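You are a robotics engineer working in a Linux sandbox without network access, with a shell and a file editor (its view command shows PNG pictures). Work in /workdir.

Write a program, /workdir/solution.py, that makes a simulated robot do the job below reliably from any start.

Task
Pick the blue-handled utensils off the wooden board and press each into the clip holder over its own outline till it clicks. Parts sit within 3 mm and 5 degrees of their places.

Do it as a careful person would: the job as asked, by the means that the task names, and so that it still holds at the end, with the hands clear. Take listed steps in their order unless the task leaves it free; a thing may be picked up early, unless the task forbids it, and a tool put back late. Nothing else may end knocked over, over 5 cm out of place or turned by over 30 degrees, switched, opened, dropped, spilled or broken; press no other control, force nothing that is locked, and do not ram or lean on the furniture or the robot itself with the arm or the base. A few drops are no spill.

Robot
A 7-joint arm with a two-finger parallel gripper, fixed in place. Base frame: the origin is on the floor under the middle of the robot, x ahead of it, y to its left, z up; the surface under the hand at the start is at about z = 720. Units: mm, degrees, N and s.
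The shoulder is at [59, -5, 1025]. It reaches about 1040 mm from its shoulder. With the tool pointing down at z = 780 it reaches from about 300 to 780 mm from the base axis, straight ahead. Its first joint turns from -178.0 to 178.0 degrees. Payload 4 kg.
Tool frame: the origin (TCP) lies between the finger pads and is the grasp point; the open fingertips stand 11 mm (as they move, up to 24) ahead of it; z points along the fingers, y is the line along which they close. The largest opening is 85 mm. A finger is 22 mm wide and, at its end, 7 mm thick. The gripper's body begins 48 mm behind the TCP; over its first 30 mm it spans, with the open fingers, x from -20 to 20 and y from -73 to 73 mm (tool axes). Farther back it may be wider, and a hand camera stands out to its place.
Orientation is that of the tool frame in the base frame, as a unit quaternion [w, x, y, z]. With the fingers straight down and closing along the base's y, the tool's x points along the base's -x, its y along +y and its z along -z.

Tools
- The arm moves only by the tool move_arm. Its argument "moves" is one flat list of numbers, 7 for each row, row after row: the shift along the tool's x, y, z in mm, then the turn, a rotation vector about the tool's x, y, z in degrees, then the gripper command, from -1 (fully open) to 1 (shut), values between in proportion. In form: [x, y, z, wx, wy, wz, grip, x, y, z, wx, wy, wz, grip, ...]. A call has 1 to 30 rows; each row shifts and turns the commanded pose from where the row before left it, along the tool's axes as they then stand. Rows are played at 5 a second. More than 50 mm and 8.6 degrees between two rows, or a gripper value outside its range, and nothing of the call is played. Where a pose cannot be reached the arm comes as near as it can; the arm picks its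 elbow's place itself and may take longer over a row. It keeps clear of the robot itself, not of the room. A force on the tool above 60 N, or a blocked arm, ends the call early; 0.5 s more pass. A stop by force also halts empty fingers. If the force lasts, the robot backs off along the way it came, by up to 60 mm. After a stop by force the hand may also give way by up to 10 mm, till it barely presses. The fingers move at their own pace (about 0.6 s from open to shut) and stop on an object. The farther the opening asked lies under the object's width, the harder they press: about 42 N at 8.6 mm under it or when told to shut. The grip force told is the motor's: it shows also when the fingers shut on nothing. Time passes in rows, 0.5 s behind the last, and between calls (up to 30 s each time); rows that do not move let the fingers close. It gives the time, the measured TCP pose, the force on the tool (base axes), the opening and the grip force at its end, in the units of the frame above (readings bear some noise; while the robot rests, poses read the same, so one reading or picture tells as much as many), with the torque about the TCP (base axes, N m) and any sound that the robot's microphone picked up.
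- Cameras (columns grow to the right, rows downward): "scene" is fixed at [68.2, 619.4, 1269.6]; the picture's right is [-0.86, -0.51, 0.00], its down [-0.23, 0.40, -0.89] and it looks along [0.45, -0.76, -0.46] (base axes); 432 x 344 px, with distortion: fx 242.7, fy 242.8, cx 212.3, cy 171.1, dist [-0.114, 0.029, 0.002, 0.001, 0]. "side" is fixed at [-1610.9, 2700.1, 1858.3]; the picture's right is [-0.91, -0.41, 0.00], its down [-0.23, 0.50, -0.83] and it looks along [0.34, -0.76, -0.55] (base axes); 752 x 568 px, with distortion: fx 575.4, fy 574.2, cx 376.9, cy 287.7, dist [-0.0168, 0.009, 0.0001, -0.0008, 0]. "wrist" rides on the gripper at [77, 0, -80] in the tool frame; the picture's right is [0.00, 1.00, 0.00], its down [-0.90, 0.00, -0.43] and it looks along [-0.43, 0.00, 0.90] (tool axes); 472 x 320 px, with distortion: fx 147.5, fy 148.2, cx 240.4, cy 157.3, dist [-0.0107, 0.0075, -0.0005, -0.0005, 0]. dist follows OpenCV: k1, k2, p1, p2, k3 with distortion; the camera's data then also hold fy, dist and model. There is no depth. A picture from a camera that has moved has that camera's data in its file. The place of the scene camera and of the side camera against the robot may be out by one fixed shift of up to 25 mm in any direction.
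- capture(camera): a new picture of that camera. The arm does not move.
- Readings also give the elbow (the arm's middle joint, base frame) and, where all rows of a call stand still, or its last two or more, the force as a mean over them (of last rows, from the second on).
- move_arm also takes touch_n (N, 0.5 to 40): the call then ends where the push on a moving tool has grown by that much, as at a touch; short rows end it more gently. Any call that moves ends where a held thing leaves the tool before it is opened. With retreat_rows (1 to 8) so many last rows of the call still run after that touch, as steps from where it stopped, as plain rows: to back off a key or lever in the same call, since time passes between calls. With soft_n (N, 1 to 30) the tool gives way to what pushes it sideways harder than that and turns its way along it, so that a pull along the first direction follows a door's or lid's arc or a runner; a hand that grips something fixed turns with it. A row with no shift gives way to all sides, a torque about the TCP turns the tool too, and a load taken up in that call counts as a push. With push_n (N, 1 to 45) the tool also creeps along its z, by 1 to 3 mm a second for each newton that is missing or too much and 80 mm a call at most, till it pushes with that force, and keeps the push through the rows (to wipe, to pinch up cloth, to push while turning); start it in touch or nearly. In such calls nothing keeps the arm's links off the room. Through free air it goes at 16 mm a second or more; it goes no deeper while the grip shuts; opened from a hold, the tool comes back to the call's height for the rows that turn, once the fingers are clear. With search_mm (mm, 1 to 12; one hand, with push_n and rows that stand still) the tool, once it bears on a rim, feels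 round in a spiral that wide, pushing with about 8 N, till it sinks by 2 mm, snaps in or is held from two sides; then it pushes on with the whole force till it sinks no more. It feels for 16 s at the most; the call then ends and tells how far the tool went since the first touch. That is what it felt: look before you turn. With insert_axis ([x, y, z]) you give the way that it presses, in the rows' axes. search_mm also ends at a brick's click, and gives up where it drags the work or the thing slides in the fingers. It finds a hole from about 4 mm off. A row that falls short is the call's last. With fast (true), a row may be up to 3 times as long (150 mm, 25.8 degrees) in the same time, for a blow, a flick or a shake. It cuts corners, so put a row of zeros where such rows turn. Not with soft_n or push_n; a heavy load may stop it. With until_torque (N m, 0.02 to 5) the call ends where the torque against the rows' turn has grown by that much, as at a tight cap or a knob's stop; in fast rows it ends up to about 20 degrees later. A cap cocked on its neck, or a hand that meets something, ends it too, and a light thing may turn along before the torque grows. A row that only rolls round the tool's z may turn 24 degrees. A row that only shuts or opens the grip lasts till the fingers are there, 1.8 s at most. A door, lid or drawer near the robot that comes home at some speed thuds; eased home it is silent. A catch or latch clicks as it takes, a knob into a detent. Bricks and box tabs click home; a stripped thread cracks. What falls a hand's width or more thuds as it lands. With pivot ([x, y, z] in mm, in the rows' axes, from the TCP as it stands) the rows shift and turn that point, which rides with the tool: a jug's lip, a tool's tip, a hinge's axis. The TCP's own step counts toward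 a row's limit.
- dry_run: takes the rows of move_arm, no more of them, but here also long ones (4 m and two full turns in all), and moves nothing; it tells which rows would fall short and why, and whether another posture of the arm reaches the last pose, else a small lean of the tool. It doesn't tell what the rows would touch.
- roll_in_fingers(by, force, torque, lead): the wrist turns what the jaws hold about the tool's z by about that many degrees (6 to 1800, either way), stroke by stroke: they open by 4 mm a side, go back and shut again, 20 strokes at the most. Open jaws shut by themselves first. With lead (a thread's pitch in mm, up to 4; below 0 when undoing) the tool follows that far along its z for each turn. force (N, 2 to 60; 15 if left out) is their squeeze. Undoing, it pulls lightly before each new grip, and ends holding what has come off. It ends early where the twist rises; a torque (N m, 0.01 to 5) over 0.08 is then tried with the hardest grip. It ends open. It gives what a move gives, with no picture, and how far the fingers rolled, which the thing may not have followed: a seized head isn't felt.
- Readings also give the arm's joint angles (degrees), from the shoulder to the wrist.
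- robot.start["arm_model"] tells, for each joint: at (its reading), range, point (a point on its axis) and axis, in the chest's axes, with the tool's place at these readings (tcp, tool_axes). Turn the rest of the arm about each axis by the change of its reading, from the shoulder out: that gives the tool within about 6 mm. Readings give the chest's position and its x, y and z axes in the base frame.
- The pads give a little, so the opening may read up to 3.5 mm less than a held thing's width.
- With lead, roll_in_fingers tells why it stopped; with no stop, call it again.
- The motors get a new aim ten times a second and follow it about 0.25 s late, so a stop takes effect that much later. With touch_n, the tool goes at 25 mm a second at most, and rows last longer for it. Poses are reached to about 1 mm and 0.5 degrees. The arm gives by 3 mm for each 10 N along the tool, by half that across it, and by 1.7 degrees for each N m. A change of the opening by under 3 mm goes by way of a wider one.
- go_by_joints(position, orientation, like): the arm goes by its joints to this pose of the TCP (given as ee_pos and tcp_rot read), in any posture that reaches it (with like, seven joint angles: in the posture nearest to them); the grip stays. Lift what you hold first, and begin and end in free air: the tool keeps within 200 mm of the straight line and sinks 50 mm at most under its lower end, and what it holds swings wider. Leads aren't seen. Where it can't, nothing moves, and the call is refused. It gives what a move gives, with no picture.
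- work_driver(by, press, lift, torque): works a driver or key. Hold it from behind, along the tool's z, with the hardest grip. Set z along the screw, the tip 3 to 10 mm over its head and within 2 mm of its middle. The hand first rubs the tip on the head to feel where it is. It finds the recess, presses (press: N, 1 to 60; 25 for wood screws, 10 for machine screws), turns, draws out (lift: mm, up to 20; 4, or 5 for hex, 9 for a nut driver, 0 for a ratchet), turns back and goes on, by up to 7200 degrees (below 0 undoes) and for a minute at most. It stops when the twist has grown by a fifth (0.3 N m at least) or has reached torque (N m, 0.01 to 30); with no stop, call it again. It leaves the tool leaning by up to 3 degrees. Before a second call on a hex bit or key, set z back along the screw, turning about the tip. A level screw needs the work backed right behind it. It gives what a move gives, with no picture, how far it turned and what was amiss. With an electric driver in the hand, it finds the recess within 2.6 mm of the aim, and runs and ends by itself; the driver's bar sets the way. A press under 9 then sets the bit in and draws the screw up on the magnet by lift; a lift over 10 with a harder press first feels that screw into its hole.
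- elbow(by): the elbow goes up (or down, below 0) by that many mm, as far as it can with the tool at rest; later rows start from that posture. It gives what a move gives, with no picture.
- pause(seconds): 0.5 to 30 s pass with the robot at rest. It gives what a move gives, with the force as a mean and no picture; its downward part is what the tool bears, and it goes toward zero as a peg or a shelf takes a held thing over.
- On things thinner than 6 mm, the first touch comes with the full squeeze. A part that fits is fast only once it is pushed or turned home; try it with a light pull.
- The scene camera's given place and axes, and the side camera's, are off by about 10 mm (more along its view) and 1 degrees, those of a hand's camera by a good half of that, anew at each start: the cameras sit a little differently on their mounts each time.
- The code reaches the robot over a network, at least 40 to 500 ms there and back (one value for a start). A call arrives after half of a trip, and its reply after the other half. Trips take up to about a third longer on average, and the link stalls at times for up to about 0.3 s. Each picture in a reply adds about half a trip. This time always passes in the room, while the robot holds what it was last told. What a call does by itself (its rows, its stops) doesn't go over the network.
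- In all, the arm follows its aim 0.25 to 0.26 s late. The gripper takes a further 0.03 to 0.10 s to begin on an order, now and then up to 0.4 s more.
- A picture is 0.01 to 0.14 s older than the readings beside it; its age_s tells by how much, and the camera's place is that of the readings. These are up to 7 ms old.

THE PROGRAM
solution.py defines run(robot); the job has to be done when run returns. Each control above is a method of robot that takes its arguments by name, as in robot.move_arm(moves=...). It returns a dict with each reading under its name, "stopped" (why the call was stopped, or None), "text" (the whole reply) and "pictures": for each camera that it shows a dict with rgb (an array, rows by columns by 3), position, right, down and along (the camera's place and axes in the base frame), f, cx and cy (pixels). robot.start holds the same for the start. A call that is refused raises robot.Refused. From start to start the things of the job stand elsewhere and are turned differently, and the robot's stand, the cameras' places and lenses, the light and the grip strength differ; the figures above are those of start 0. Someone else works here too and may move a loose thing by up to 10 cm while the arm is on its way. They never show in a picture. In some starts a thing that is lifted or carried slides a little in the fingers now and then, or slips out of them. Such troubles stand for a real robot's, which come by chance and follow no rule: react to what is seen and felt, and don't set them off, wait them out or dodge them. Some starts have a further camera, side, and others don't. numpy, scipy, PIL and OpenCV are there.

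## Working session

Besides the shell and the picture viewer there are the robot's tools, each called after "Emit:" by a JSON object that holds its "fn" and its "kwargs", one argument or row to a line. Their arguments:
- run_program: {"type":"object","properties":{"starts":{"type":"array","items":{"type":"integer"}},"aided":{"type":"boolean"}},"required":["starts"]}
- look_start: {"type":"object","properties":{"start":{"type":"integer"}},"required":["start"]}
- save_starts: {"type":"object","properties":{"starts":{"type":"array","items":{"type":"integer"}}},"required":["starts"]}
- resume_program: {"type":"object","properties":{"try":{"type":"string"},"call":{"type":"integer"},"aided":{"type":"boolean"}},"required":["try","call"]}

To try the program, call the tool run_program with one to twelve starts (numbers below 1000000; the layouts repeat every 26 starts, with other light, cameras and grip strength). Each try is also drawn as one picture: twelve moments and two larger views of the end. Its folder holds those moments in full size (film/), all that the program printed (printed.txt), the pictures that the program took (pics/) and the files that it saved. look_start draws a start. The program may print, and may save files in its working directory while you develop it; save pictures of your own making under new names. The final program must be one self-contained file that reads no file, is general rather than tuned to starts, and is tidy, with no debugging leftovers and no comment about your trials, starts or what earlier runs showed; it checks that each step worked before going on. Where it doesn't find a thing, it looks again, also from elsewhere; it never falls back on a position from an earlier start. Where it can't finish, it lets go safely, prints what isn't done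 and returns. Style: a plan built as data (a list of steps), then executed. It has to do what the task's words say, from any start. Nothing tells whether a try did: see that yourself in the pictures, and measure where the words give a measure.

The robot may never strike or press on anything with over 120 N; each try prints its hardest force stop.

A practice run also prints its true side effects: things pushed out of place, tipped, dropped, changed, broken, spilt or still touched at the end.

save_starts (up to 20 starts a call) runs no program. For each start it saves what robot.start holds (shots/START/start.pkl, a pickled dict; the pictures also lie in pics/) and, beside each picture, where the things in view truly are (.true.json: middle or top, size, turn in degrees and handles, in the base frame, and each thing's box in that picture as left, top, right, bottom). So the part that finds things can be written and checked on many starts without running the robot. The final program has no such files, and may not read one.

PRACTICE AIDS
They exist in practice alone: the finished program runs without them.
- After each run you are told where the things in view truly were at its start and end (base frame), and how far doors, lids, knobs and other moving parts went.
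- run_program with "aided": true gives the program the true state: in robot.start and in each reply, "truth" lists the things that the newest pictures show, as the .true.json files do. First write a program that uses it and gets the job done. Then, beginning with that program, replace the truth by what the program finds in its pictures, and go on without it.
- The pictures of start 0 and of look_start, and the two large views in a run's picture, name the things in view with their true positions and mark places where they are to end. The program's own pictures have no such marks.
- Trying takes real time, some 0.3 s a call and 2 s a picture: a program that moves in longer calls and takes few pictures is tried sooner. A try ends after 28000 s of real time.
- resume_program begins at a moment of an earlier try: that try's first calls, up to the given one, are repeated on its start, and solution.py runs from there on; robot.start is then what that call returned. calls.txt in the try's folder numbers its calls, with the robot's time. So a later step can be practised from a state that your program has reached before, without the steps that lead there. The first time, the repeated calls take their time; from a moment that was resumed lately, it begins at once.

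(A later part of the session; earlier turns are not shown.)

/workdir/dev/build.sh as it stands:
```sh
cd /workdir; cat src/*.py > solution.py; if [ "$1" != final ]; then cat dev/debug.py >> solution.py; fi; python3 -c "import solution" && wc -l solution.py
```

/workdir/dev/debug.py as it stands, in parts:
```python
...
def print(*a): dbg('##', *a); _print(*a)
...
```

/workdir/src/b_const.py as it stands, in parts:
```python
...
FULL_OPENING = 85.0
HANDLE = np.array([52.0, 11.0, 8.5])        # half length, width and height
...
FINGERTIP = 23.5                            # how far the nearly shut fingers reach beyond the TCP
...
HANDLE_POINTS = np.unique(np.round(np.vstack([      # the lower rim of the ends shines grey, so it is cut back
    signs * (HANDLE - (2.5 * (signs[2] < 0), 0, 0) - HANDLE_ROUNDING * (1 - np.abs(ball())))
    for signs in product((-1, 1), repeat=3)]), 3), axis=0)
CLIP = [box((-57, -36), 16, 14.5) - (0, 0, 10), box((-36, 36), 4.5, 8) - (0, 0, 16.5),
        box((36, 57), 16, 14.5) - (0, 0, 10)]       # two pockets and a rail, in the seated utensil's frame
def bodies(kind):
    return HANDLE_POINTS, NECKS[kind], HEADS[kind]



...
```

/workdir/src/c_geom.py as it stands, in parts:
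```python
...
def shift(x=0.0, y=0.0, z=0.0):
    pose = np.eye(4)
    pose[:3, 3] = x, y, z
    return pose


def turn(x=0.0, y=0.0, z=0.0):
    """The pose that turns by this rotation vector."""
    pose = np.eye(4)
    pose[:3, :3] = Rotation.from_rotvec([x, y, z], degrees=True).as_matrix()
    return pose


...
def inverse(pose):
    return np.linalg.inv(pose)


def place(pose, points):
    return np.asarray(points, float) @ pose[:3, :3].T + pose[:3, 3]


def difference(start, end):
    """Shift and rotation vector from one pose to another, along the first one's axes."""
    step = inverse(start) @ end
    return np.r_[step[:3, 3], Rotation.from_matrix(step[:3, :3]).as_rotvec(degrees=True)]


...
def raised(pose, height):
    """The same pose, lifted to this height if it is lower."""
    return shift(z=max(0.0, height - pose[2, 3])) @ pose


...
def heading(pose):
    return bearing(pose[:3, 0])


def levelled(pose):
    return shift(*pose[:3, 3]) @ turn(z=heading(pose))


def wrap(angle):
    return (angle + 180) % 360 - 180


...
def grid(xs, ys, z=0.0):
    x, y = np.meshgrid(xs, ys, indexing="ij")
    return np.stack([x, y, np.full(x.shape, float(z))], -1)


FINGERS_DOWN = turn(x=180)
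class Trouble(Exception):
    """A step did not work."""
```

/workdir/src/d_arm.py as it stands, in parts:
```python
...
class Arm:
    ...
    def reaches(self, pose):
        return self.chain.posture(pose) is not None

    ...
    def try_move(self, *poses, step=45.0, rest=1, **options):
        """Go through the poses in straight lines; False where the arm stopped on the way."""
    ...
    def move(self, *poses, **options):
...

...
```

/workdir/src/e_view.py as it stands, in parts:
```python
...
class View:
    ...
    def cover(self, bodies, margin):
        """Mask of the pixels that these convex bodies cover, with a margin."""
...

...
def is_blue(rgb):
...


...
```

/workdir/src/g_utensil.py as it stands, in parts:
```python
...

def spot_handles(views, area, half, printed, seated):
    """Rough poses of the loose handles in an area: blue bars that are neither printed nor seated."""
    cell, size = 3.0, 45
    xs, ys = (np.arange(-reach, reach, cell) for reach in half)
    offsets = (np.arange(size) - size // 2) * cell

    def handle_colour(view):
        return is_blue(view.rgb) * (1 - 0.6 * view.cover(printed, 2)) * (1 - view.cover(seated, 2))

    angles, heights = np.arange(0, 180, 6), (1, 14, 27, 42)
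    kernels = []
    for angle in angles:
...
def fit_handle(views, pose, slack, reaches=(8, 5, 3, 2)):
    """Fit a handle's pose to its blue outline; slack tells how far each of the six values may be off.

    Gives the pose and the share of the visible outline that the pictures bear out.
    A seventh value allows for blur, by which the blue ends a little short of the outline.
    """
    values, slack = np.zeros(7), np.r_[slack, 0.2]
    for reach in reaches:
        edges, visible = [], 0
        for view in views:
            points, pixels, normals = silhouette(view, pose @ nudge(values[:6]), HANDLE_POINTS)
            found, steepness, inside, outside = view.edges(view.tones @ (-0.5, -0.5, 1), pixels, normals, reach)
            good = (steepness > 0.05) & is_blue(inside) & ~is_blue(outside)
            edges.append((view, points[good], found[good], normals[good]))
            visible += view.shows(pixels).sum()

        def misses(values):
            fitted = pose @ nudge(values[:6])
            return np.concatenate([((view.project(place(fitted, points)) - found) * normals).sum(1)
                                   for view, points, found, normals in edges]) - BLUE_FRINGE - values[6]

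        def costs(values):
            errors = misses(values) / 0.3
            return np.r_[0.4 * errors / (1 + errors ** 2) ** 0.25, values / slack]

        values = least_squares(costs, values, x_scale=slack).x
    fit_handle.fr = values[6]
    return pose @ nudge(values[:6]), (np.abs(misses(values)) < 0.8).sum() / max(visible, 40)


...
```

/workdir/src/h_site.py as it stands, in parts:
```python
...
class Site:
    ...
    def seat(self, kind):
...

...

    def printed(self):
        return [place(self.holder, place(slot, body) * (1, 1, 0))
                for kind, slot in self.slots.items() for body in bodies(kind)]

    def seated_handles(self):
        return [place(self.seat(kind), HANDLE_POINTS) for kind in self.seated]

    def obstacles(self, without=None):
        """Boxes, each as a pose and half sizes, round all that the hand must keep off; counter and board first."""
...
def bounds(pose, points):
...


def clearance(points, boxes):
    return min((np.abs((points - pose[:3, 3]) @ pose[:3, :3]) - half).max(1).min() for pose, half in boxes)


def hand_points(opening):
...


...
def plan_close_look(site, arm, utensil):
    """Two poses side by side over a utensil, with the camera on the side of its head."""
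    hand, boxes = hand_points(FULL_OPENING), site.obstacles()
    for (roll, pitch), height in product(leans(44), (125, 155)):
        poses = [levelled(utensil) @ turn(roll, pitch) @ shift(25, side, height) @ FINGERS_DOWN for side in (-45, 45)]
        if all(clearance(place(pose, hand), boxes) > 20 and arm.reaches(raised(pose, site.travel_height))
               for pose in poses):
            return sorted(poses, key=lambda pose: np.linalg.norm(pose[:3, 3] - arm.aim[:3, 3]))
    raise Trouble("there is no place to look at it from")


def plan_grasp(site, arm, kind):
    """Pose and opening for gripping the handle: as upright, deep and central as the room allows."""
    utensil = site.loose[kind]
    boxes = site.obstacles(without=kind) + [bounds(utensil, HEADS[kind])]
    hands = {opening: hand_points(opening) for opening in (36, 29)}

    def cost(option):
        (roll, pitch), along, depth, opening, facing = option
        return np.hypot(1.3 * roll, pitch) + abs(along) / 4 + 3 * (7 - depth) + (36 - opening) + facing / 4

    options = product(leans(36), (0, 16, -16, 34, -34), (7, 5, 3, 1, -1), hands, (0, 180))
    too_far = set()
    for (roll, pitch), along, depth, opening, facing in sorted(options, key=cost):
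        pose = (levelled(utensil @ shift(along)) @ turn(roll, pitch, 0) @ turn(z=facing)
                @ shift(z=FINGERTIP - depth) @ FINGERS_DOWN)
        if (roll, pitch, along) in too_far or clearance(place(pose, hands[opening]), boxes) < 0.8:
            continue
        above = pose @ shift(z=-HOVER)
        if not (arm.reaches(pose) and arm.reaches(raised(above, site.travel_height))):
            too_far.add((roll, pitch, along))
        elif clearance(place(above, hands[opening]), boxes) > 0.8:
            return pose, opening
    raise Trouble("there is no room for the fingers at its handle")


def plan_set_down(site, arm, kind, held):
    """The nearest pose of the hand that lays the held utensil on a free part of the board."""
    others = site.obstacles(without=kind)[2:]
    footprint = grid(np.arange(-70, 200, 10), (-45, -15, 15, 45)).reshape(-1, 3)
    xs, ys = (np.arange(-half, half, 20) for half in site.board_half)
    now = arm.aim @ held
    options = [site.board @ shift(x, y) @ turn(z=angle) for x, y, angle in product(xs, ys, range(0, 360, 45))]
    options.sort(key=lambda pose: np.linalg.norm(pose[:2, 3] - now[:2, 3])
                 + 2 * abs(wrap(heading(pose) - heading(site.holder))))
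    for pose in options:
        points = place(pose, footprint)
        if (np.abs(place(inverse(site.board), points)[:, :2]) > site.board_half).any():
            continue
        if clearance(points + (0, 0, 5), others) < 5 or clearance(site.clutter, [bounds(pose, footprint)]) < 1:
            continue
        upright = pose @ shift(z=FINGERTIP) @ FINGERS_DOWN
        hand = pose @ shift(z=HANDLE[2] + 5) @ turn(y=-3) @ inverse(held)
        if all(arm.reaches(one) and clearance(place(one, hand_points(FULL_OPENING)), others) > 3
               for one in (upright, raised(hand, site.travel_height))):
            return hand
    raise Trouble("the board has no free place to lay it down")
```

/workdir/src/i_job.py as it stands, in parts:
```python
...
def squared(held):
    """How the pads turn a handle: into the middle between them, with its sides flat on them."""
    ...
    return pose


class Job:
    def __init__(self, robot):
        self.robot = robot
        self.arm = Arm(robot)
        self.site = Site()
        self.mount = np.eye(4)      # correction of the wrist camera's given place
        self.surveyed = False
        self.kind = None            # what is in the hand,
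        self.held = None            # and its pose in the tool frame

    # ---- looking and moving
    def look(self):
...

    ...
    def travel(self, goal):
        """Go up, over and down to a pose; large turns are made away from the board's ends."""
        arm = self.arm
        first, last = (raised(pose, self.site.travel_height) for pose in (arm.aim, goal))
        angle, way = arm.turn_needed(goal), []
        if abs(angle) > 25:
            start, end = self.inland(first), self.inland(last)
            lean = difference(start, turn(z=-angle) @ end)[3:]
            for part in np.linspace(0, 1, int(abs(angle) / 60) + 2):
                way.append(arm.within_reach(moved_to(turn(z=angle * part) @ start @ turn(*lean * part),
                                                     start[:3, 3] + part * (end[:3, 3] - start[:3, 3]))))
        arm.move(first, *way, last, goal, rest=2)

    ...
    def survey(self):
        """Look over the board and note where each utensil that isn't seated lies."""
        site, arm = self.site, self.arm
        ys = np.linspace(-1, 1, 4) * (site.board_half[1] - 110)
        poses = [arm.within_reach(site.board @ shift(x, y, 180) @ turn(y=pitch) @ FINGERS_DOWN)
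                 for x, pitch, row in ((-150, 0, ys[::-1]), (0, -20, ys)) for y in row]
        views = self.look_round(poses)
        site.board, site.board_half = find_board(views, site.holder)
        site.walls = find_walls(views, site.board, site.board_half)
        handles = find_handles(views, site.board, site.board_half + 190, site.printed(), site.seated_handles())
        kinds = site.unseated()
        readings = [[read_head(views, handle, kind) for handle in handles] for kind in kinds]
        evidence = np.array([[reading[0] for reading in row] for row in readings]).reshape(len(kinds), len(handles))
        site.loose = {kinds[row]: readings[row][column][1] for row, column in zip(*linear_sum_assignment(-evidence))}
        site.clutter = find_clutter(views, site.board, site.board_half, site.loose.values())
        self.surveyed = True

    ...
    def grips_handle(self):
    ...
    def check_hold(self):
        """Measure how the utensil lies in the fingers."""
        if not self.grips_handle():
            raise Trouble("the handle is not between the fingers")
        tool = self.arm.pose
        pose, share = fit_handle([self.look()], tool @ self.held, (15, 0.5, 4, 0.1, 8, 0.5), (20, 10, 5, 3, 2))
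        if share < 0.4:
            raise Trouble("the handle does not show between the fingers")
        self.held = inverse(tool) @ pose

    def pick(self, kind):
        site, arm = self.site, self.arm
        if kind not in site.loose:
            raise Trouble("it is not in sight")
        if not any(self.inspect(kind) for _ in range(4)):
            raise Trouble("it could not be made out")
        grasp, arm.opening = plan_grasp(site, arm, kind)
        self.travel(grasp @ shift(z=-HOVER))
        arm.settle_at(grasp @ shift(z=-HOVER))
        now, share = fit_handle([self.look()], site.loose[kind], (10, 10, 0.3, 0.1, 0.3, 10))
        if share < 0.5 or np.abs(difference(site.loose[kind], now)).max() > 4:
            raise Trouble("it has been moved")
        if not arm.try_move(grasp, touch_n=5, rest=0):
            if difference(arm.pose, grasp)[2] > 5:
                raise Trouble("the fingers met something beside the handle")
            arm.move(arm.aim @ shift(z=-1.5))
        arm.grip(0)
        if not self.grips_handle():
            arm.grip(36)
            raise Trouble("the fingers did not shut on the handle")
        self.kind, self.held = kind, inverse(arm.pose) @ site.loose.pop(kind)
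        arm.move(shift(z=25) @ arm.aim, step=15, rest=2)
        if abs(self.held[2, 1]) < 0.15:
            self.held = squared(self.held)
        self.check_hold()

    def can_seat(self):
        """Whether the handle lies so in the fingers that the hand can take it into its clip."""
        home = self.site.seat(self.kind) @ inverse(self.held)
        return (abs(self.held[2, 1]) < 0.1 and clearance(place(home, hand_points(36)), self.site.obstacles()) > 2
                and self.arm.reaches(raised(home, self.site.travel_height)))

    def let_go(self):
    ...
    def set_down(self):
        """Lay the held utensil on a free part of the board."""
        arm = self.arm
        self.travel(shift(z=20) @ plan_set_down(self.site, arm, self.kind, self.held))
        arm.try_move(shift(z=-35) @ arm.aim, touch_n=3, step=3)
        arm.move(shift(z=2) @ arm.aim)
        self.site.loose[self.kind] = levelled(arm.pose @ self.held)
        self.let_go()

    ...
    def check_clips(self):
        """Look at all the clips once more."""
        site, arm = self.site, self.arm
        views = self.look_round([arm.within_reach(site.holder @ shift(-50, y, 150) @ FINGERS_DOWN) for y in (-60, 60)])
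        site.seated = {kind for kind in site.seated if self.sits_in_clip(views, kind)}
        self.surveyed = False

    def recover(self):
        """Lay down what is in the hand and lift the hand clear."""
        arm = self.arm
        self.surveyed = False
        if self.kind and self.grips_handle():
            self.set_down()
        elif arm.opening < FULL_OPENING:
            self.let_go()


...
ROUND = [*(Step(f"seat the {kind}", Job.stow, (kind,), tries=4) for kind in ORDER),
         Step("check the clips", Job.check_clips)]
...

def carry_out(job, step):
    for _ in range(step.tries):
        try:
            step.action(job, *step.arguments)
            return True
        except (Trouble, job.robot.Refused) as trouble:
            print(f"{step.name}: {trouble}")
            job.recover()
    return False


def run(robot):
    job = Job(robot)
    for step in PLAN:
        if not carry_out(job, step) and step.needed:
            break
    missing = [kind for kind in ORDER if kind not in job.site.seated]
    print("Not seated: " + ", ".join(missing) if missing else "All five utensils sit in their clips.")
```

```bash
cd /workdir; python3 - <<'EOF'
s=open('src/b_const.py').read()
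s=s.replace("(2.5 * (signs[2] < 0), 0, 0)","(1.8 * (signs[2] < 0), 0, 0)")
open('src/b_const.py','w').write(s)

s=open('src/h_site.py').read()
s=s.replace('''def clearance(points, boxes):
    return min((np.abs((points - pose[:3, 3]) @ pose[:3, :3]) - half).max(1).min() for pose, half in boxes)
''','''def clear_of(points, boxes, margin):
    return not any((np.abs((points - pose[:3, 3]) @ pose[:3, :3]) < half + margin).all(1).any() for pose, half in boxes)
''')
s=s.replace("clearance(place(pose, hand), boxes) > 20","clear_of(place(pose, hand), boxes, 20)")
s=s.replace("or clearance(place(pose, hands[opening]), boxes) < 0.8:","or not clear_of(place(pose, hands[opening]), boxes, 0.8):")
s=s.replace("clearance(place(above, hands[opening]), boxes) > 0.8:\n            return pose, opening","clear_of(place(above, hands[opening]), boxes, 0.8):\n            return pose @ shift(z=min(7 - depth, 2.5)), opening")
i=s.index('def plan_set_down')
s=s[:i]+'''def free_places(site, kind, near):
    """Poses on the board where a utensil has room, first those nearby that face like the clips."""
    others = site.obstacles(without=kind)[2:]
    footprint = grid(np.arange(-70, 200, 10), (-45, -15, 15, 45)).reshape(-1, 3)
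    xs, ys = (np.arange(-half, half, 20) for half in site.board_half)
    options = [site.board @ shift(x, y) @ turn(z=angle) for angle in range(0, 360, 45) for x, y in product(xs, ys)]
    options.sort(key=lambda pose: np.linalg.norm(pose[:2, 3] - near[:2, 3])
                 + 2 * abs(wrap(heading(pose) - heading(site.holder))))
    for pose in options:
        points = place(pose, footprint)
        if ((np.abs(place(inverse(site.board), points)[:, :2]) < site.board_half).all()
                and clear_of(points + (0, 0, 5), others, 5) and clear_of(site.clutter, [bounds(pose, footprint)], 1)):
            yield pose @ shift(z=HANDLE[2] + 5) @ turn(y=-3)


def plan_set_down(site, arm, kind, held):
    """A pose of the hand that lays the held utensil where an upright grasp can take it up again, or None."""
    others = site.obstacles(without=kind)[2:]
    for pose in free_places(site, kind, arm.aim):
        hands = pose @ inverse(held), levelled(pose) @ shift(z=FINGERTIP - 7) @ FINGERS_DOWN
        if all(clear_of(place(hand, hand_points(36)), others, 3) and arm.reaches(raised(hand, site.travel_height))
               for hand in hands):
            return hands[0]
    return None

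'''
s=s.replace('''    def printed(self):
        return [place(self.holder, place(slot, body) * (1, 1, 0))
                for kind, slot in self.slots.items() for body in bodies(kind)]

    def seated_handles(self):
        return [place(self.seat(kind), HANDLE_POINTS) for kind in self.seated]
''','''    def loose_blue(self, view):
        """How surely each pixel shows a loose handle, and neither a seated one nor a printed outline."""
        printed = [place(self.holder, place(slot, body) * (1, 1, 0))
                   for kind, slot in self.slots.items() for body in bodies(kind)]
        clips = [place(self.seat(kind), part) for kind in self.slots for part in CLIP]
        seated = [place(self.seat(kind), HANDLE_POINTS) for kind in self.seated]
        doubtful = view.cover(printed, 2) > view.cover(clips, 0)
        return is_blue(view.rgb) * (1 - 0.6 * doubtful) * (1 - view.cover(seated, 2))
''')
open('src/h_site.py','w').write(s)

s=open('src/g_utensil.py').read()
s=s.replace('''def spot_handles(views, area, half, printed, seated):
    """Rough poses of the loose handles in an area: blue bars that are neither printed nor seated."""''','''def spot_handles(views, area, half, handle_colour):
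    """Rough poses of the handles in an area: bars of the handles' colour and size."""''')
s=s.replace('''
    def handle_colour(view):
        return is_blue(view.rgb) * (1 - 0.6 * view.cover(printed, 2)) * (1 - view.cover(seated, 2))

''','')
s=s.replace("area, half, printed, seated)","area, half, handle_colour)")
s=s.replace("    fit_handle.fr = values[6]\n","")
open('src/g_utensil.py','w').write(s)

s=open('src/i_job.py').read()
s=s.replace("site.printed(), site.seated_handles())","site.loose_blue)")
s=s.replace("(15, 0.5, 4, 0.1, 8, 0.5)","(15, 1, 3, 0.1, 8, 1)")
s=s.replace('''        self.held = inverse(tool) @ pose
''','''        self.held = inverse(tool) @ pose
        if abs(self.held[2, 1]) < 0.15:
            self.held = squared(self.held)
''')
s=s.replace('''        if abs(self.held[2, 1]) < 0.15:
            self.held = squared(self.held)
        self.check_hold()

    def can_seat''','''        self.check_hold()

    def can_seat''')
s=s.replace('''        now, share = fit_handle([self.look()], site.loose[kind], (10, 10, 0.3, 0.1, 0.3, 10))
        if share < 0.5 or np.abs(difference(site.loose[kind], now)).max() > 4:
            raise Trouble("it has been moved")
        if not arm.try_move(grasp, touch_n=5, rest=0):
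            if difference(arm.pose, grasp)[2] > 5:
                raise Trouble("the fingers met something beside the handle")
            arm.move(arm.aim @ shift(z=-1.5))
''','''        now, share = fit_handle([self.look()], site.loose[kind], (10, 10, 0.7, 0.1, 0.7, 10))
        if share < 0.5 or np.abs(difference(site.loose[kind], now)).max() > 5:
            raise Trouble("it has been moved")
        if not arm.try_move(grasp, touch_n=4, step=4, rest=2) and difference(arm.pose, grasp)[2] > 6:
            raise Trouble("the fingers met something beside the handle")
''')
s=s.replace('''        self.kind, self.held = kind, inverse(arm.pose) @ site.loose.pop(kind)
''','''        self.kind, self.origin = kind, site.loose.pop(kind)
        self.held = inverse(arm.pose) @ self.origin
''')
s=s.replace('''        self.held = None            # and its pose in the tool frame
''','''        self.held = None            # its pose in the tool frame
        self.origin = None          # and where it lay
''')
s=s.replace("clearance(place(home, hand_points(36)), self.site.obstacles()) > 2","clear_of(place(home, hand_points(36)), self.site.obstacles(), 2)")
s=s.replace('''        """Lay the held utensil on a free part of the board."""
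        arm = self.arm
        self.travel(shift(z=20) @ plan_set_down(self.site, arm, self.kind, self.held))
''','''        """Lay the held utensil on a free part of the board, or else back where it lay."""
        arm = self.arm
        hand = plan_set_down(self.site, arm, self.kind, self.held)
        self.travel(shift(z=20) @ (self.origin @ inverse(self.held) if hand is None else hand))
''')
s=s.replace('''        arm = self.arm
        self.surveyed = False
        if self.kind and self.grips_handle():
            self.set_down()
        elif arm.opening < FULL_OPENING:
            self.let_go()
''','''        if self.kind and self.grips_handle():
            self.set_down()
        elif self.arm.opening < FULL_OPENING:
            self.let_go()
''')
i=s.index('def carry_out'); j=s.index('def run(')
s=s[:i]+'''def carry_out(job, step):
    for _ in range(step.tries):
        try:
            if job.upset:
                job.recover()
            step.action(job, *step.arguments)
            return True
        except (Trouble, job.robot.Refused) as trouble:
            print(f"{step.name}: {trouble}")
            job.upset = True
    return False


'''+s[j:]
s=s.replace('''        self.surveyed = False
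        self.kind = None ''','''        self.surveyed = False
        self.upset = False          # a step has failed, and the hand may not be free
        self.kind = None ''')
s=s.replace('''        elif self.arm.opening < FULL_OPENING:
            self.let_go()
''','''        elif self.arm.opening < FULL_OPENING:
            self.let_go()
        self.upset = self.surveyed = False
''')
s=s.replace("*ROUND]","*ROUND, *ROUND]")
s=s.replace('''        """Look at all the clips once more."""
        site, arm = self.site, self.arm
''','''        """Look at all the clips once more."""
        site, arm = self.site, self.arm
''')
open('src/i_job.py','w').write(s)
EOF
sh dev/build.sh
```

```text
1142 solution.py
```

Emit:
{"fn": "run_program", "kwargs": {
  "starts": [26,29,30,32,33,34,35,37,38,39,40,41]
}}

```text
start 26: the program ran to its end; ended at 323 s after 200 calls; force stops 0; side effects: none; picture: runs/013_start26/film.png
truly, at the start (base frame, mm): blue-handled portion scoop middle [615.0, 328.0, 741.0], turned -87.0 degrees; blue-handled basting brush middle [620.0, 404.0, 740.0], turned 88.0 degrees; blue-handled whisk middle [846.0, 154.0, 741.0], turned -93.0 degrees; blue-handled lemon reamer middle [609.0, -338.0, 749.0], turned -87.0 degrees; blue-handled meat mallet middle [625.0, -263.0, 744.0], turned 92.0 degrees; utensil clip holder middle [625.0, -55.0, 750.0], turned -90.0 degrees
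truly, at the end (base frame, mm): blue-handled portion scoop middle [612.0, 65.0, 758.0], turned -90.0 degrees; blue-handled basting brush middle [617.0, 5.0, 764.0], turned -90.0 degrees; blue-handled whisk middle [626.0, -55.0, 764.0], turned -90.0 degrees; blue-handled lemon reamer middle [605.0, -115.0, 764.0], turned -89.0 degrees; blue-handled meat mallet middle [617.0, -175.0, 764.0], turned -90.0 degrees; utensil clip holder middle [625.0, -55.0, 750.0], turned -90.0 degrees; long wooden board middle [660.0, 35.0, 726.0], turned -90.0 degrees; dessert fork middle [802.0, -10.0, 742.0], turned 93.0 degrees; soup spoon middle [795.0, -260.0, 738.0], turned 84.0 degrees; red-handled portion scoop middle [795.0, 310.0, 741.0], turned 4.0 degrees
seat the basting brush: it has been moved
All five utensils sit in their clips.

start 29: the program ran to its end; ended at 296 s after 181 calls; force stops 0; side effects: none; picture: runs/013_start29/film.png
truly, at the start (base frame, mm): blue-handled portion scoop middle [615.0, 378.0, 741.0], turned -87.0 degrees; blue-handled basting brush middle [620.0, 454.0, 740.0], turned 88.0 degrees; blue-handled whisk middle [520.0, 263.0, 742.0], turned 92.0 degrees; blue-handled lemon reamer middle [609.0, -288.0, 749.0], turned -87.0 degrees; blue-handled meat mallet middle [541.0, -211.0, 740.0], turned 81.0 degrees; long wooden board middle [660.0, 85.0, 726.0], turned -90.0 degrees; utensil clip holder middle [625.0, -5.0, 750.0], turned -90.0 degrees; small end plug middle [533.0, 559.0, 735.0], turned 0.0 degrees; rinse nozzle middle [579.0, 559.0, 735.0], turned 0.0 degrees; red-handled portion scoop middle [795.0, 360.0, 741.0], turned 4.0 degrees; rinse nozzle middle [625.0, 559.0, 735.0], turned 0.0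 degrees; rinse nozzle block middle [579.0, 585.0, 726.0], turned -90.0 degrees; rinse nozzle middle [533.0, 611.0, 735.0], turned 0.0 degrees; small end plug middle [579.0, 611.0, 735.0], turned 0.0 degrees
truly, at the end (base frame, mm): blue-handled portion scoop middle [612.0, 115.0, 758.0], turned -90.0 degrees; blue-handled basting brush middle [617.0, 55.0, 764.0], turned -90.0 degrees; blue-handled whisk middle [627.0, -5.0, 764.0], turned -90.0 degrees; blue-handled lemon reamer middle [605.0, -65.0, 764.0], turned -90.0 degrees; blue-handled meat mallet middle [617.0, -125.0, 764.0], turned -90.0 degrees; utensil clip holder middle [625.0, -5.0, 750.0], turned -90.0 degrees; long wooden board middle [660.0, 85.0, 726.0], turned -90.0 degrees; dessert fork middle [802.0, 40.0, 742.0], turned 93.0 degrees; soup spoon middle [795.0, -210.0, 738.0], turned 84.0 degrees; red-handled portion scoop middle [795.0, 360.0, 741.0], turned 4.0 degrees
All five utensils sit in their clips.

start 30: the program ran to its end; ended at 350 s after 204 calls; force stops 0; side effects: none; picture: runs/013_start30/film.png
truly, at the start (base frame, mm): blue-handled portion scoop middle [615.0, 428.0, 741.0], turned -87.0 degrees; blue-handled basting brush middle [620.0, 504.0, 740.0], turned 88.0 degrees; blue-handled whisk middle [631.0, 352.0, 747.0], turned 93.0 degrees; blue-handled lemon reamer middle [658.0, -313.0, 737.0], turned -89.0 degrees; blue-handled meat mallet middle [625.0, -163.0, 744.0], turned 92.0 degrees; small end plug middle [533.0, 609.0, 735.0], turned 0.0 degrees
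truly, at the end (base frame, mm): blue-handled portion scoop middle [612.0, 165.0, 758.0], turned -90.0 degrees; blue-handled basting brush middle [617.0, 105.0, 764.0], turned -90.0 degrees; blue-handled whisk middle [626.0, 45.0, 764.0], turned -90.0 degrees; blue-handled lemon reamer middle [605.0, -15.0, 764.0], turned -90.0 degrees; blue-handled meat mallet middle [617.0, -75.0, 764.0], turned -90.0 degrees; utensil clip holder middle [625.0, 45.0, 750.0], turned -90.0 degrees; long wooden board middle [660.0, 135.0, 726.0], turned -90.0 degrees; dessert fork middle [802.0, 90.0, 742.0], turned 93.0 degrees; soup spoon middle [795.0, -160.0, 738.0], turned 84.0 degrees; red-handled portion scoop middle [795.0, 410.0, 741.0], turned 4.0 degrees
All five utensils sit in their clips.

start 32: the program ran to its end; ended at 1301 s after 814 calls; force stops 0; side effects: none; picture: runs/013_start32/film.png
truly, at the start (base frame, mm): blue-handled portion scoop middle [665.0, 278.0, 741.0], turned -87.0 degrees; blue-handled basting brush middle [670.0, 354.0, 740.0], turned 88.0 degrees; blue-handled whisk middle [460.0, 132.0, 741.0], turned 99.0 degrees; blue-handled lemon reamer middle [659.0, -388.0, 749.0], turned -87.0 degrees; blue-handled meat mallet middle [675.0, -313.0, 744.0], turned 92.0 degrees; utensil clip holder middle [675.0, -105.0, 750.0], turned -90.0 degrees; long wooden board middle [710.0, -15.0, 726.0], turned -90.0 degrees
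truly, at the end (base frame, mm): blue-handled portion scoop middle [661.0, 128.0, 758.0], turned -81.0 degrees; blue-handled basting brush middle [652.0, 67.0, 760.0], turned 96.0 degrees; blue-handled whisk middle [677.0, -105.0, 764.0], turned -90.0 degrees; blue-handled lemon reamer middle [655.0, -165.0, 764.0], turned -90.0 degrees; blue-handled meat mallet middle [667.0, -225.0, 764.0], turned -90.0 degrees; utensil clip holder middle [675.0, -105.0, 750.0], turned -90.0 degrees; long wooden board middle [710.0, -15.0, 726.0], turned -90.0 degrees; dessert fork middle [852.0, -60.0, 742.0], turned 93.0 degrees; soup spoon middle [845.0, -310.0, 738.0], turned 84.0 degrees; red-handled portion scoop middle [845.0, 260.0, 741.0], turned 4.0 degrees
seat the whisk: the arm stopped on its way (stopped in row 7: the held thing left the tool; the commanded pose is now the measured one)
seat the whisk: the arm stopped on its way (stopped in row 26: the held thing left the tool; the commanded pose is now the measured one)
seat the basting brush: the handle is not between the fingers
seat the basting brush: the handle is not between the fingers
seat the basting brush: the arm stopped on its way (stopped in row 30: the held thing left the tool; the commanded pose is now the measured one)
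seat the basting brush: it is not where it was last seen
seat the portion scoop: the handle has slid too far in the fingers
seat the portion scoop: the handle has slid too far in the fingers
seat the portion scoop: the arm stopped on its way (stopped in row 7: the held thing left the tool; the commanded pose is now the measured one)
seat the portion scoop: the handle has slid too far in the fingers
seat the basting brush: it is not where it was last seen
seat the basting brush: it is not where it was last seen
seat the basting brush: it is not where it was last seen
seat the basting brush: it is not where it was last seen
seat the portion scoop: the handle has slid too far in the fingers
seat the portion scoop: the arm stopped on its way (stopped in row 7: the held thing left the tool; the commanded pose is now the measured one)
seat the portion scoop: the handle has slid too far in the fingers
seat the portion scoop: the handle has slid too far in the fingers
Not seated: basting brush, portion scoop

start 33: the program ran to its end; ended at 281 s after 177 calls; force stops 0; side effects: none; picture: runs/013_start33/film.png
truly, at the start (base frame, mm): blue-handled portion scoop middle [615.0, 228.0, 741.0], turned -87.0 degrees; blue-handled basting brush middle [644.0, 295.0, 740.0], turned -88.0 degrees; blue-handled whisk middle [356.0, -16.0, 735.0], turned 81.0 degrees; blue-handled lemon reamer middle [609.0, -438.0, 749.0], turned -87.0 degrees; blue-handled meat mallet middle [625.0, -363.0, 744.0], turned 92.0 degrees; utensil clip holder middle [625.0, -155.0, 750.0], turned -90.0 degrees; long wooden board middle [660.0, -65.0, 726.0], turned -90.0 degrees; dessert fork middle [802.0, -110.0, 742.0], turned 93.0 degrees; soup spoon middle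 [795.0, -360.0, 738.0], turned 84.0 degrees
truly, at the end (base frame, mm): blue-handled portion scoop middle [612.0, -35.0, 758.0], turned -90.0 degrees; blue-handled basting brush middle [617.0, -95.0, 764.0], turned -90.0 degrees; blue-handled whisk middle [626.0, -155.0, 764.0], turned -90.0 degrees; blue-handled lemon reamer middle [605.0, -215.0, 764.0], turned -90.0 degrees; blue-handled meat mallet middle [617.0, -275.0, 764.0], turned -90.0 degrees; utensil clip holder middle [625.0, -155.0, 750.0], turned -90.0 degrees; long wooden board middle [660.0, -65.0, 726.0], turned -90.0 degrees; dessert fork middle [802.0, -110.0, 742.0], turned 93.0 degrees; soup spoon middle [795.0, -360.0, 738.0], turned 84.0 degrees; red-handled portion scoop middle [795.0, 210.0, 741.0], turned 4.0 degrees
All five utensils sit in their clips.

start 34: the program ran to its end; ended at 410 s after 238 calls; force stops 0; side effects: none; picture: runs/013_start34/film.png
truly, at the start (base frame, mm): blue-handled portion scoop middle [615.0, 328.0, 741.0], turned -87.0 degrees; blue-handled basting brush middle [620.0, 404.0, 740.0], turned 88.0 degrees; blue-handled whisk middle [631.0, 252.0, 747.0], turned 93.0 degrees; blue-handled lemon reamer middle [586.0, -390.0, 741.0], turned 105.0 degrees; blue-handled meat mallet middle [625.0, -263.0, 744.0], turned 92.0 degrees; utensil clip holder middle [625.0, -55.0, 750.0], turned -90.0 degrees; long wooden board middle [660.0, 35.0, 726.0], turned -90.0 degrees; dessert fork middle [802.0, -10.0, 742.0], turned 93.0 degrees; red-handled portion scoop middle [795.0, 310.0, 741.0], turned 4.0 degrees
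truly, at the end (base frame, mm): blue-handled portion scoop middle [612.0, 65.0, 758.0], turned -90.0 degrees; blue-handled basting brush middle [617.0, 5.0, 764.0], turned -90.0 degrees; blue-handled whisk middle [627.0, -55.0, 764.0], turned -90.0 degrees; blue-handled lemon reamer middle [605.0, -115.0, 764.0], turned -90.0 degrees; blue-handled meat mallet middle [617.0, -175.0, 764.0], turned -90.0 degrees; utensil clip holder middle [625.0, -55.0, 750.0], turned -90.0 degrees; long wooden board middle [660.0, 35.0, 726.0], turned -90.0 degrees; dessert fork middle [802.0, -10.0, 742.0], turned 93.0 degrees; soup spoon middle [795.0, -260.0, 738.0], turned 84.0 degrees; red-handled portion scoop middle [795.0, 310.0, 741.0], turned 4.0 degrees
seat the whisk: the arm stopped on its way (stopped in row 7: the held thing left the tool; the commanded pose is now the measured one)
All five utensils sit in their clips.

start 35: the program ran to its end; ended at 381 s after 215 calls; force stops 0; side effects: none; picture: runs/013_start35/film.png
truly, at the start (base frame, mm): blue-handled portion scoop middle [565.0, 278.0, 741.0], turned -87.0 degrees; blue-handled basting brush middle [495.0, 378.0, 740.0], turned 81.0 degrees; blue-handled whisk middle [581.0, 202.0, 747.0], turned 93.0 degrees; blue-handled lemon reamer middle [559.0, -388.0, 749.0], turned -87.0 degrees; blue-handled meat mallet middle [575.0, -313.0, 744.0], turned 92.0 degrees; utensil clip holder middle [575.0, -105.0, 750.0], turned -90.0 degrees
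truly, at the end (base frame, mm): blue-handled portion scoop middle [562.0, 15.0, 758.0], turned -90.0 degrees; blue-handled basting brush middle [567.0, -45.0, 764.0], turned -90.0 degrees; blue-handled whisk middle [576.0, -105.0, 764.0], turned -90.0 degrees; blue-handled lemon reamer middle [555.0, -165.0, 764.0], turned -90.0 degrees; blue-handled meat mallet middle [567.0, -225.0, 764.0], turned -90.0 degrees; utensil clip holder middle [575.0, -105.0, 750.0], turned -90.0 degrees; long wooden board middle [610.0, -15.0, 726.0], turned -90.0 degrees; dessert fork middle [752.0, -60.0, 742.0], turned 93.0 degrees; soup spoon middle [745.0, -310.0, 738.0], turned 84.0 degrees; red-handled portion scoop middle [745.0, 260.0, 741.0], turned 4.0 degrees
seat the portion scoop: the arm stopped on its way (stopped in row 7: the held thing left the tool; the commanded pose is now the measured one)
All five utensils sit in their clips.

start 37: the program ran to its end; ended at 1429 s after 836 calls; force stops 0; side effects: none; picture: runs/013_start37/film.png
truly, at the start (base frame, mm): blue-handled portion scoop middle [615.0, 328.0, 741.0], turned -87.0 degrees; blue-handled basting brush middle [620.0, 404.0, 740.0], turned 88.0 degrees; blue-handled whisk middle [438.0, 175.0, 741.0], turned 102.0 degrees; blue-handled lemon reamer middle [609.0, -338.0, 749.0], turned -87.0 degrees; blue-handled meat mallet middle [625.0, -263.0, 744.0], turned 92.0 degrees; small end plug middle [533.0, 509.0, 735.0], turned 0.0 degrees; rinse nozzle middle [579.0, 509.0, 735.0], turned 0.0 degrees; rinse nozzle middle [625.0, 509.0, 735.0], turned 0.0 degrees; rinse nozzle middle [533.0, 561.0, 735.0], turned 0.0 degrees; rinse nozzle block middle [579.0,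 535.0, 726.0], turned -90.0 degrees; small end plug middle [579.0, 561.0, 735.0], turned 0.0 degrees; rinse nozzle middle [625.0, 561.0, 735.0], turned 0.0 degrees; red-handled portion scoop middle [795.0, 310.0, 741.0], turned 4.0 degrees; long wooden board middle [660.0, 35.0, 726.0], turned -90.0 degrees; brass thumb nut middle [715.0, 500.0, 729.0], turned 0.0 degrees; utensil clip holder middle [625.0, -55.0, 750.0], turned -90.0 degrees
truly, at the end (base frame, mm): blue-handled portion scoop middle [608.0, 65.0, 758.0], turned -89.0 degrees; blue-handled basting brush middle [618.0, 163.0, 740.0], turned 91.0 degrees; blue-handled whisk middle [624.0, -55.0, 764.0], turned -89.0 degrees; blue-handled lemon reamer middle [603.0, -115.0, 764.0], turned -89.0 degrees; blue-handled meat mallet middle [616.0, -175.0, 764.0], turned -89.0 degrees; utensil clip holder middle [623.0, -55.0, 750.0], turned -89.0 degrees; long wooden board middle [661.0, 35.0, 726.0], turned -90.0 degrees; dessert fork middle [802.0, -10.0, 742.0], turned 93.0 degrees; soup spoon middle [795.0, -260.0, 738.0], turned 84.0 degrees; red-handled portion scoop middle [795.0, 310.0, 741.0], turned 4.0 degrees
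find the holder: the arm stopped on its way (out of reach)
seat the basting brush: the arm stopped on its way (stopped in row 26: the held thing left the tool; the commanded pose is now the measured one)
seat the basting brush: it did not click
seat the basting brush: it has been moved
seat the basting brush: it did not click
seat the meat mallet: the arm stopped on its way (stopped in row 9: the held thing left the tool; the commanded pose is now the measured one)
seat the meat mallet: the arm stopped on its way (stopped in row 7: the held thing left the tool; the commanded pose is now the measured one)
seat the basting brush: it did not click
seat the basting brush: it did not click
seat the basting brush: it did not click
seat the basting brush: it did not click
Not seated: basting brush

start 38: the program ran to its end; ended at 311 s after 180 calls; force stops 0; side effects: none; picture: runs/013_start38/film.png
truly, at the start (base frame, mm): blue-handled portion scoop middle [615.0, 328.0, 741.0], turned -87.0 degrees; blue-handled basting brush middle [620.0, 404.0, 740.0], turned 88.0 degrees; blue-handled whisk middle [438.0, 201.0, 741.0], turned 60.0 degrees; blue-handled lemon reamer middle [609.0, -338.0, 749.0], turned -87.0 degrees; blue-handled meat mallet middle [625.0, -263.0, 744.0], turned 92.0 degrees; long wooden board middle [660.0, 35.0, 726.0], turned -90.0 degrees; utensil clip holder middle [625.0, -55.0, 750.0], turned -90.0 degrees; small end plug middle [533.0, 509.0, 735.0], turned 0.0 degrees; rinse nozzle middle [579.0, 509.0, 735.0], turned 0.0 degrees
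truly, at the end (base frame, mm): blue-handled portion scoop middle [612.0, 65.0, 758.0], turned -90.0 degrees; blue-handled basting brush middle [617.0, 5.0, 764.0], turned -90.0 degrees; blue-handled whisk middle [627.0, -55.0, 764.0], turned -90.0 degrees; blue-handled lemon reamer middle [605.0, -115.0, 764.0], turned -90.0 degrees; blue-handled meat mallet middle [617.0, -175.0, 764.0], turned -90.0 degrees; utensil clip holder middle [625.0, -55.0, 750.0], turned -90.0 degrees; long wooden board middle [660.0, 35.0, 726.0], turned -90.0 degrees; dessert fork middle [802.0, -10.0, 742.0], turned 93.0 degrees; soup spoon middle [795.0, -260.0, 738.0], turned 84.0 degrees; red-handled portion scoop middle [795.0, 310.0, 741.0], turned 4.0 degrees
All five utensils sit in their clips.

start 39: the program ran to its end; ended at 315 s after 190 calls; force stops 0; side effects: none; picture: runs/013_start39/film.png
truly, at the start (base frame, mm): blue-handled portion scoop middle [627.0, -147.0, 735.0], turned 3.0 degrees; blue-handled basting brush middle [598.0, -467.0, 740.0], turned 51.0 degrees; blue-handled whisk middle [624.0, -338.0, 747.0], turned 48.0 degrees; blue-handled lemon reamer middle [141.0, -755.0, 741.0], turned 61.0 degrees; blue-handled meat mallet middle [256.0, -699.0, 744.0], turned 47.0 degrees; long wooden board middle [491.0, -513.0, 726.0], turned -135.0 degrees; utensil clip holder middle [403.0, -552.0, 750.0], turned -135.0 degrees
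truly, at the end (base frame, mm): blue-handled portion scoop middle [479.0, -458.0, 758.0], turned -135.0 degrees; blue-handled basting brush middle [440.0, -503.0, 764.0], turned -135.0 degrees; blue-handled whisk middle [404.0, -552.0, 764.0], turned -135.0 degrees; blue-handled lemon reamer middle [346.0, -580.0, 764.0], turned -135.0 degrees; blue-handled meat mallet middle [313.0, -630.0, 764.0], turned -135.0 degrees; utensil clip holder middle [403.0, -552.0, 750.0], turned -135.0 degrees; long wooden board middle [491.0, -513.0, 726.0], turned -135.0 degrees; dessert fork middle [560.0, -645.0, 742.0], turned 48.0 degrees; soup spoon middle [378.0, -817.0, 738.0], turned 39.0 degrees; red-handled portion scoop middle [781.0, -414.0, 741.0], turned -41.0 degrees
All five utensils sit in their clips.

start 40: the program ran to its end; ended at 348 s after 179 calls; force stops 0; side effects: none; picture: runs/013_start40/film.png
truly, at the start (base frame, mm): blue-handled portion scoop middle [665.0, 328.0, 741.0], turned -87.0 degrees; blue-handled basting brush middle [580.0, 401.0, 740.0], turned -93.0 degrees; blue-handled whisk middle [681.0, 252.0, 747.0], turned 93.0 degrees; blue-handled lemon reamer middle [659.0, -338.0, 749.0], turned -87.0 degrees; blue-handled meat mallet middle [675.0, -263.0, 744.0], turned 92.0 degrees; utensil clip holder middle [675.0, -55.0, 750.0], turned -90.0 degrees; long wooden board middle [710.0, 35.0, 726.0], turned -90.0 degrees; dessert fork middle [852.0, -10.0, 742.0], turned 93.0 degrees
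truly, at the end (base frame, mm): blue-handled portion scoop middle [662.0, 65.0, 758.0], turned -90.0 degrees; blue-handled basting brush middle [667.0, 5.0, 764.0], turned -90.0 degrees; blue-handled whisk middle [677.0, -55.0, 764.0], turned -90.0 degrees; blue-handled lemon reamer middle [655.0, -115.0, 764.0], turned -90.0 degrees; blue-handled meat mallet middle [667.0, -175.0, 764.0], turned -90.0 degrees; utensil clip holder middle [675.0, -55.0, 750.0], turned -90.0 degrees; long wooden board middle [710.0, 35.0, 726.0], turned -90.0 degrees; dessert fork middle [852.0, -10.0, 742.0], turned 93.0 degrees; soup spoon middle [845.0, -260.0, 738.0], turned 84.0 degrees; red-handled portion scoop middle [845.0, 310.0, 741.0], turned 4.0 degrees
All five utensils sit in their clips.

start 41: the program ran to its end; ended at 695 s after 381 calls; force stops 0; side effects: none; picture: runs/013_start41/film.png
truly, at the start (base frame, mm): blue-handled portion scoop middle [665.0, 278.0, 741.0], turned -87.0 degrees; blue-handled basting brush middle [655.0, 360.0, 740.0], turned 91.0 degrees; blue-handled whisk middle [681.0, 202.0, 747.0], turned 93.0 degrees; blue-handled lemon reamer middle [645.0, -444.0, 737.0], turned -91.0 degrees; blue-handled meat mallet middle [675.0, -313.0, 744.0], turned 92.0 degrees; small end plug middle [583.0, 459.0, 735.0], turned 0.0 degrees; rinse nozzle middle [629.0, 459.0, 735.0], turned 0.0 degrees; rinse nozzle middle [583.0, 511.0, 735.0], turned 0.0 degrees; rinse nozzle block middle [629.0, 485.0, 726.0], turned -90.0 degrees; rinse nozzle middle [675.0, 459.0, 735.0], turned 0.0 degrees; small end plug middle [629.0, 511.0, 735.0], turned 0.0 degrees
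truly, at the end (base frame, mm): blue-handled portion scoop middle [662.0, 15.0, 758.0], turned -90.0 degrees; blue-handled basting brush middle [667.0, -45.0, 764.0], turned -90.0 degrees; blue-handled whisk middle [677.0, -105.0, 764.0], turned -90.0 degrees; blue-handled lemon reamer middle [645.0, -444.0, 737.0], turned -91.0 degrees; blue-handled meat mallet middle [667.0, -225.0, 764.0], turned -90.0 degrees; utensil clip holder middle [675.0, -105.0, 750.0], turned -90.0 degrees; long wooden board middle [710.0, -15.0, 726.0], turned -90.0 degrees; dessert fork middle [852.0, -60.0, 742.0], turned 93.0 degrees; soup spoon middle [845.0, -310.0, 738.0], turned 84.0 degrees; red-handled portion scoop middle [845.0, 260.0, 741.0], turned 4.0 degrees
seat the lemon reamer: there is no room for the fingers at its handle
seat the lemon reamer: there is no room for the fingers at its handle
seat the lemon reamer: there is no room for the fingers at its handle
seat the lemon reamer: there is no room for the fingers at its handle
seat the meat mallet: it does not sit in its clip
seat the lemon reamer: there is no room for the fingers at its handle
seat the lemon reamer: there is no room for the fingers at its handle
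seat the lemon reamer: there is no room for the fingers at its handle
seat the lemon reamer: there is no room for the fingers at its handle
Not seated: lemon reamer
```

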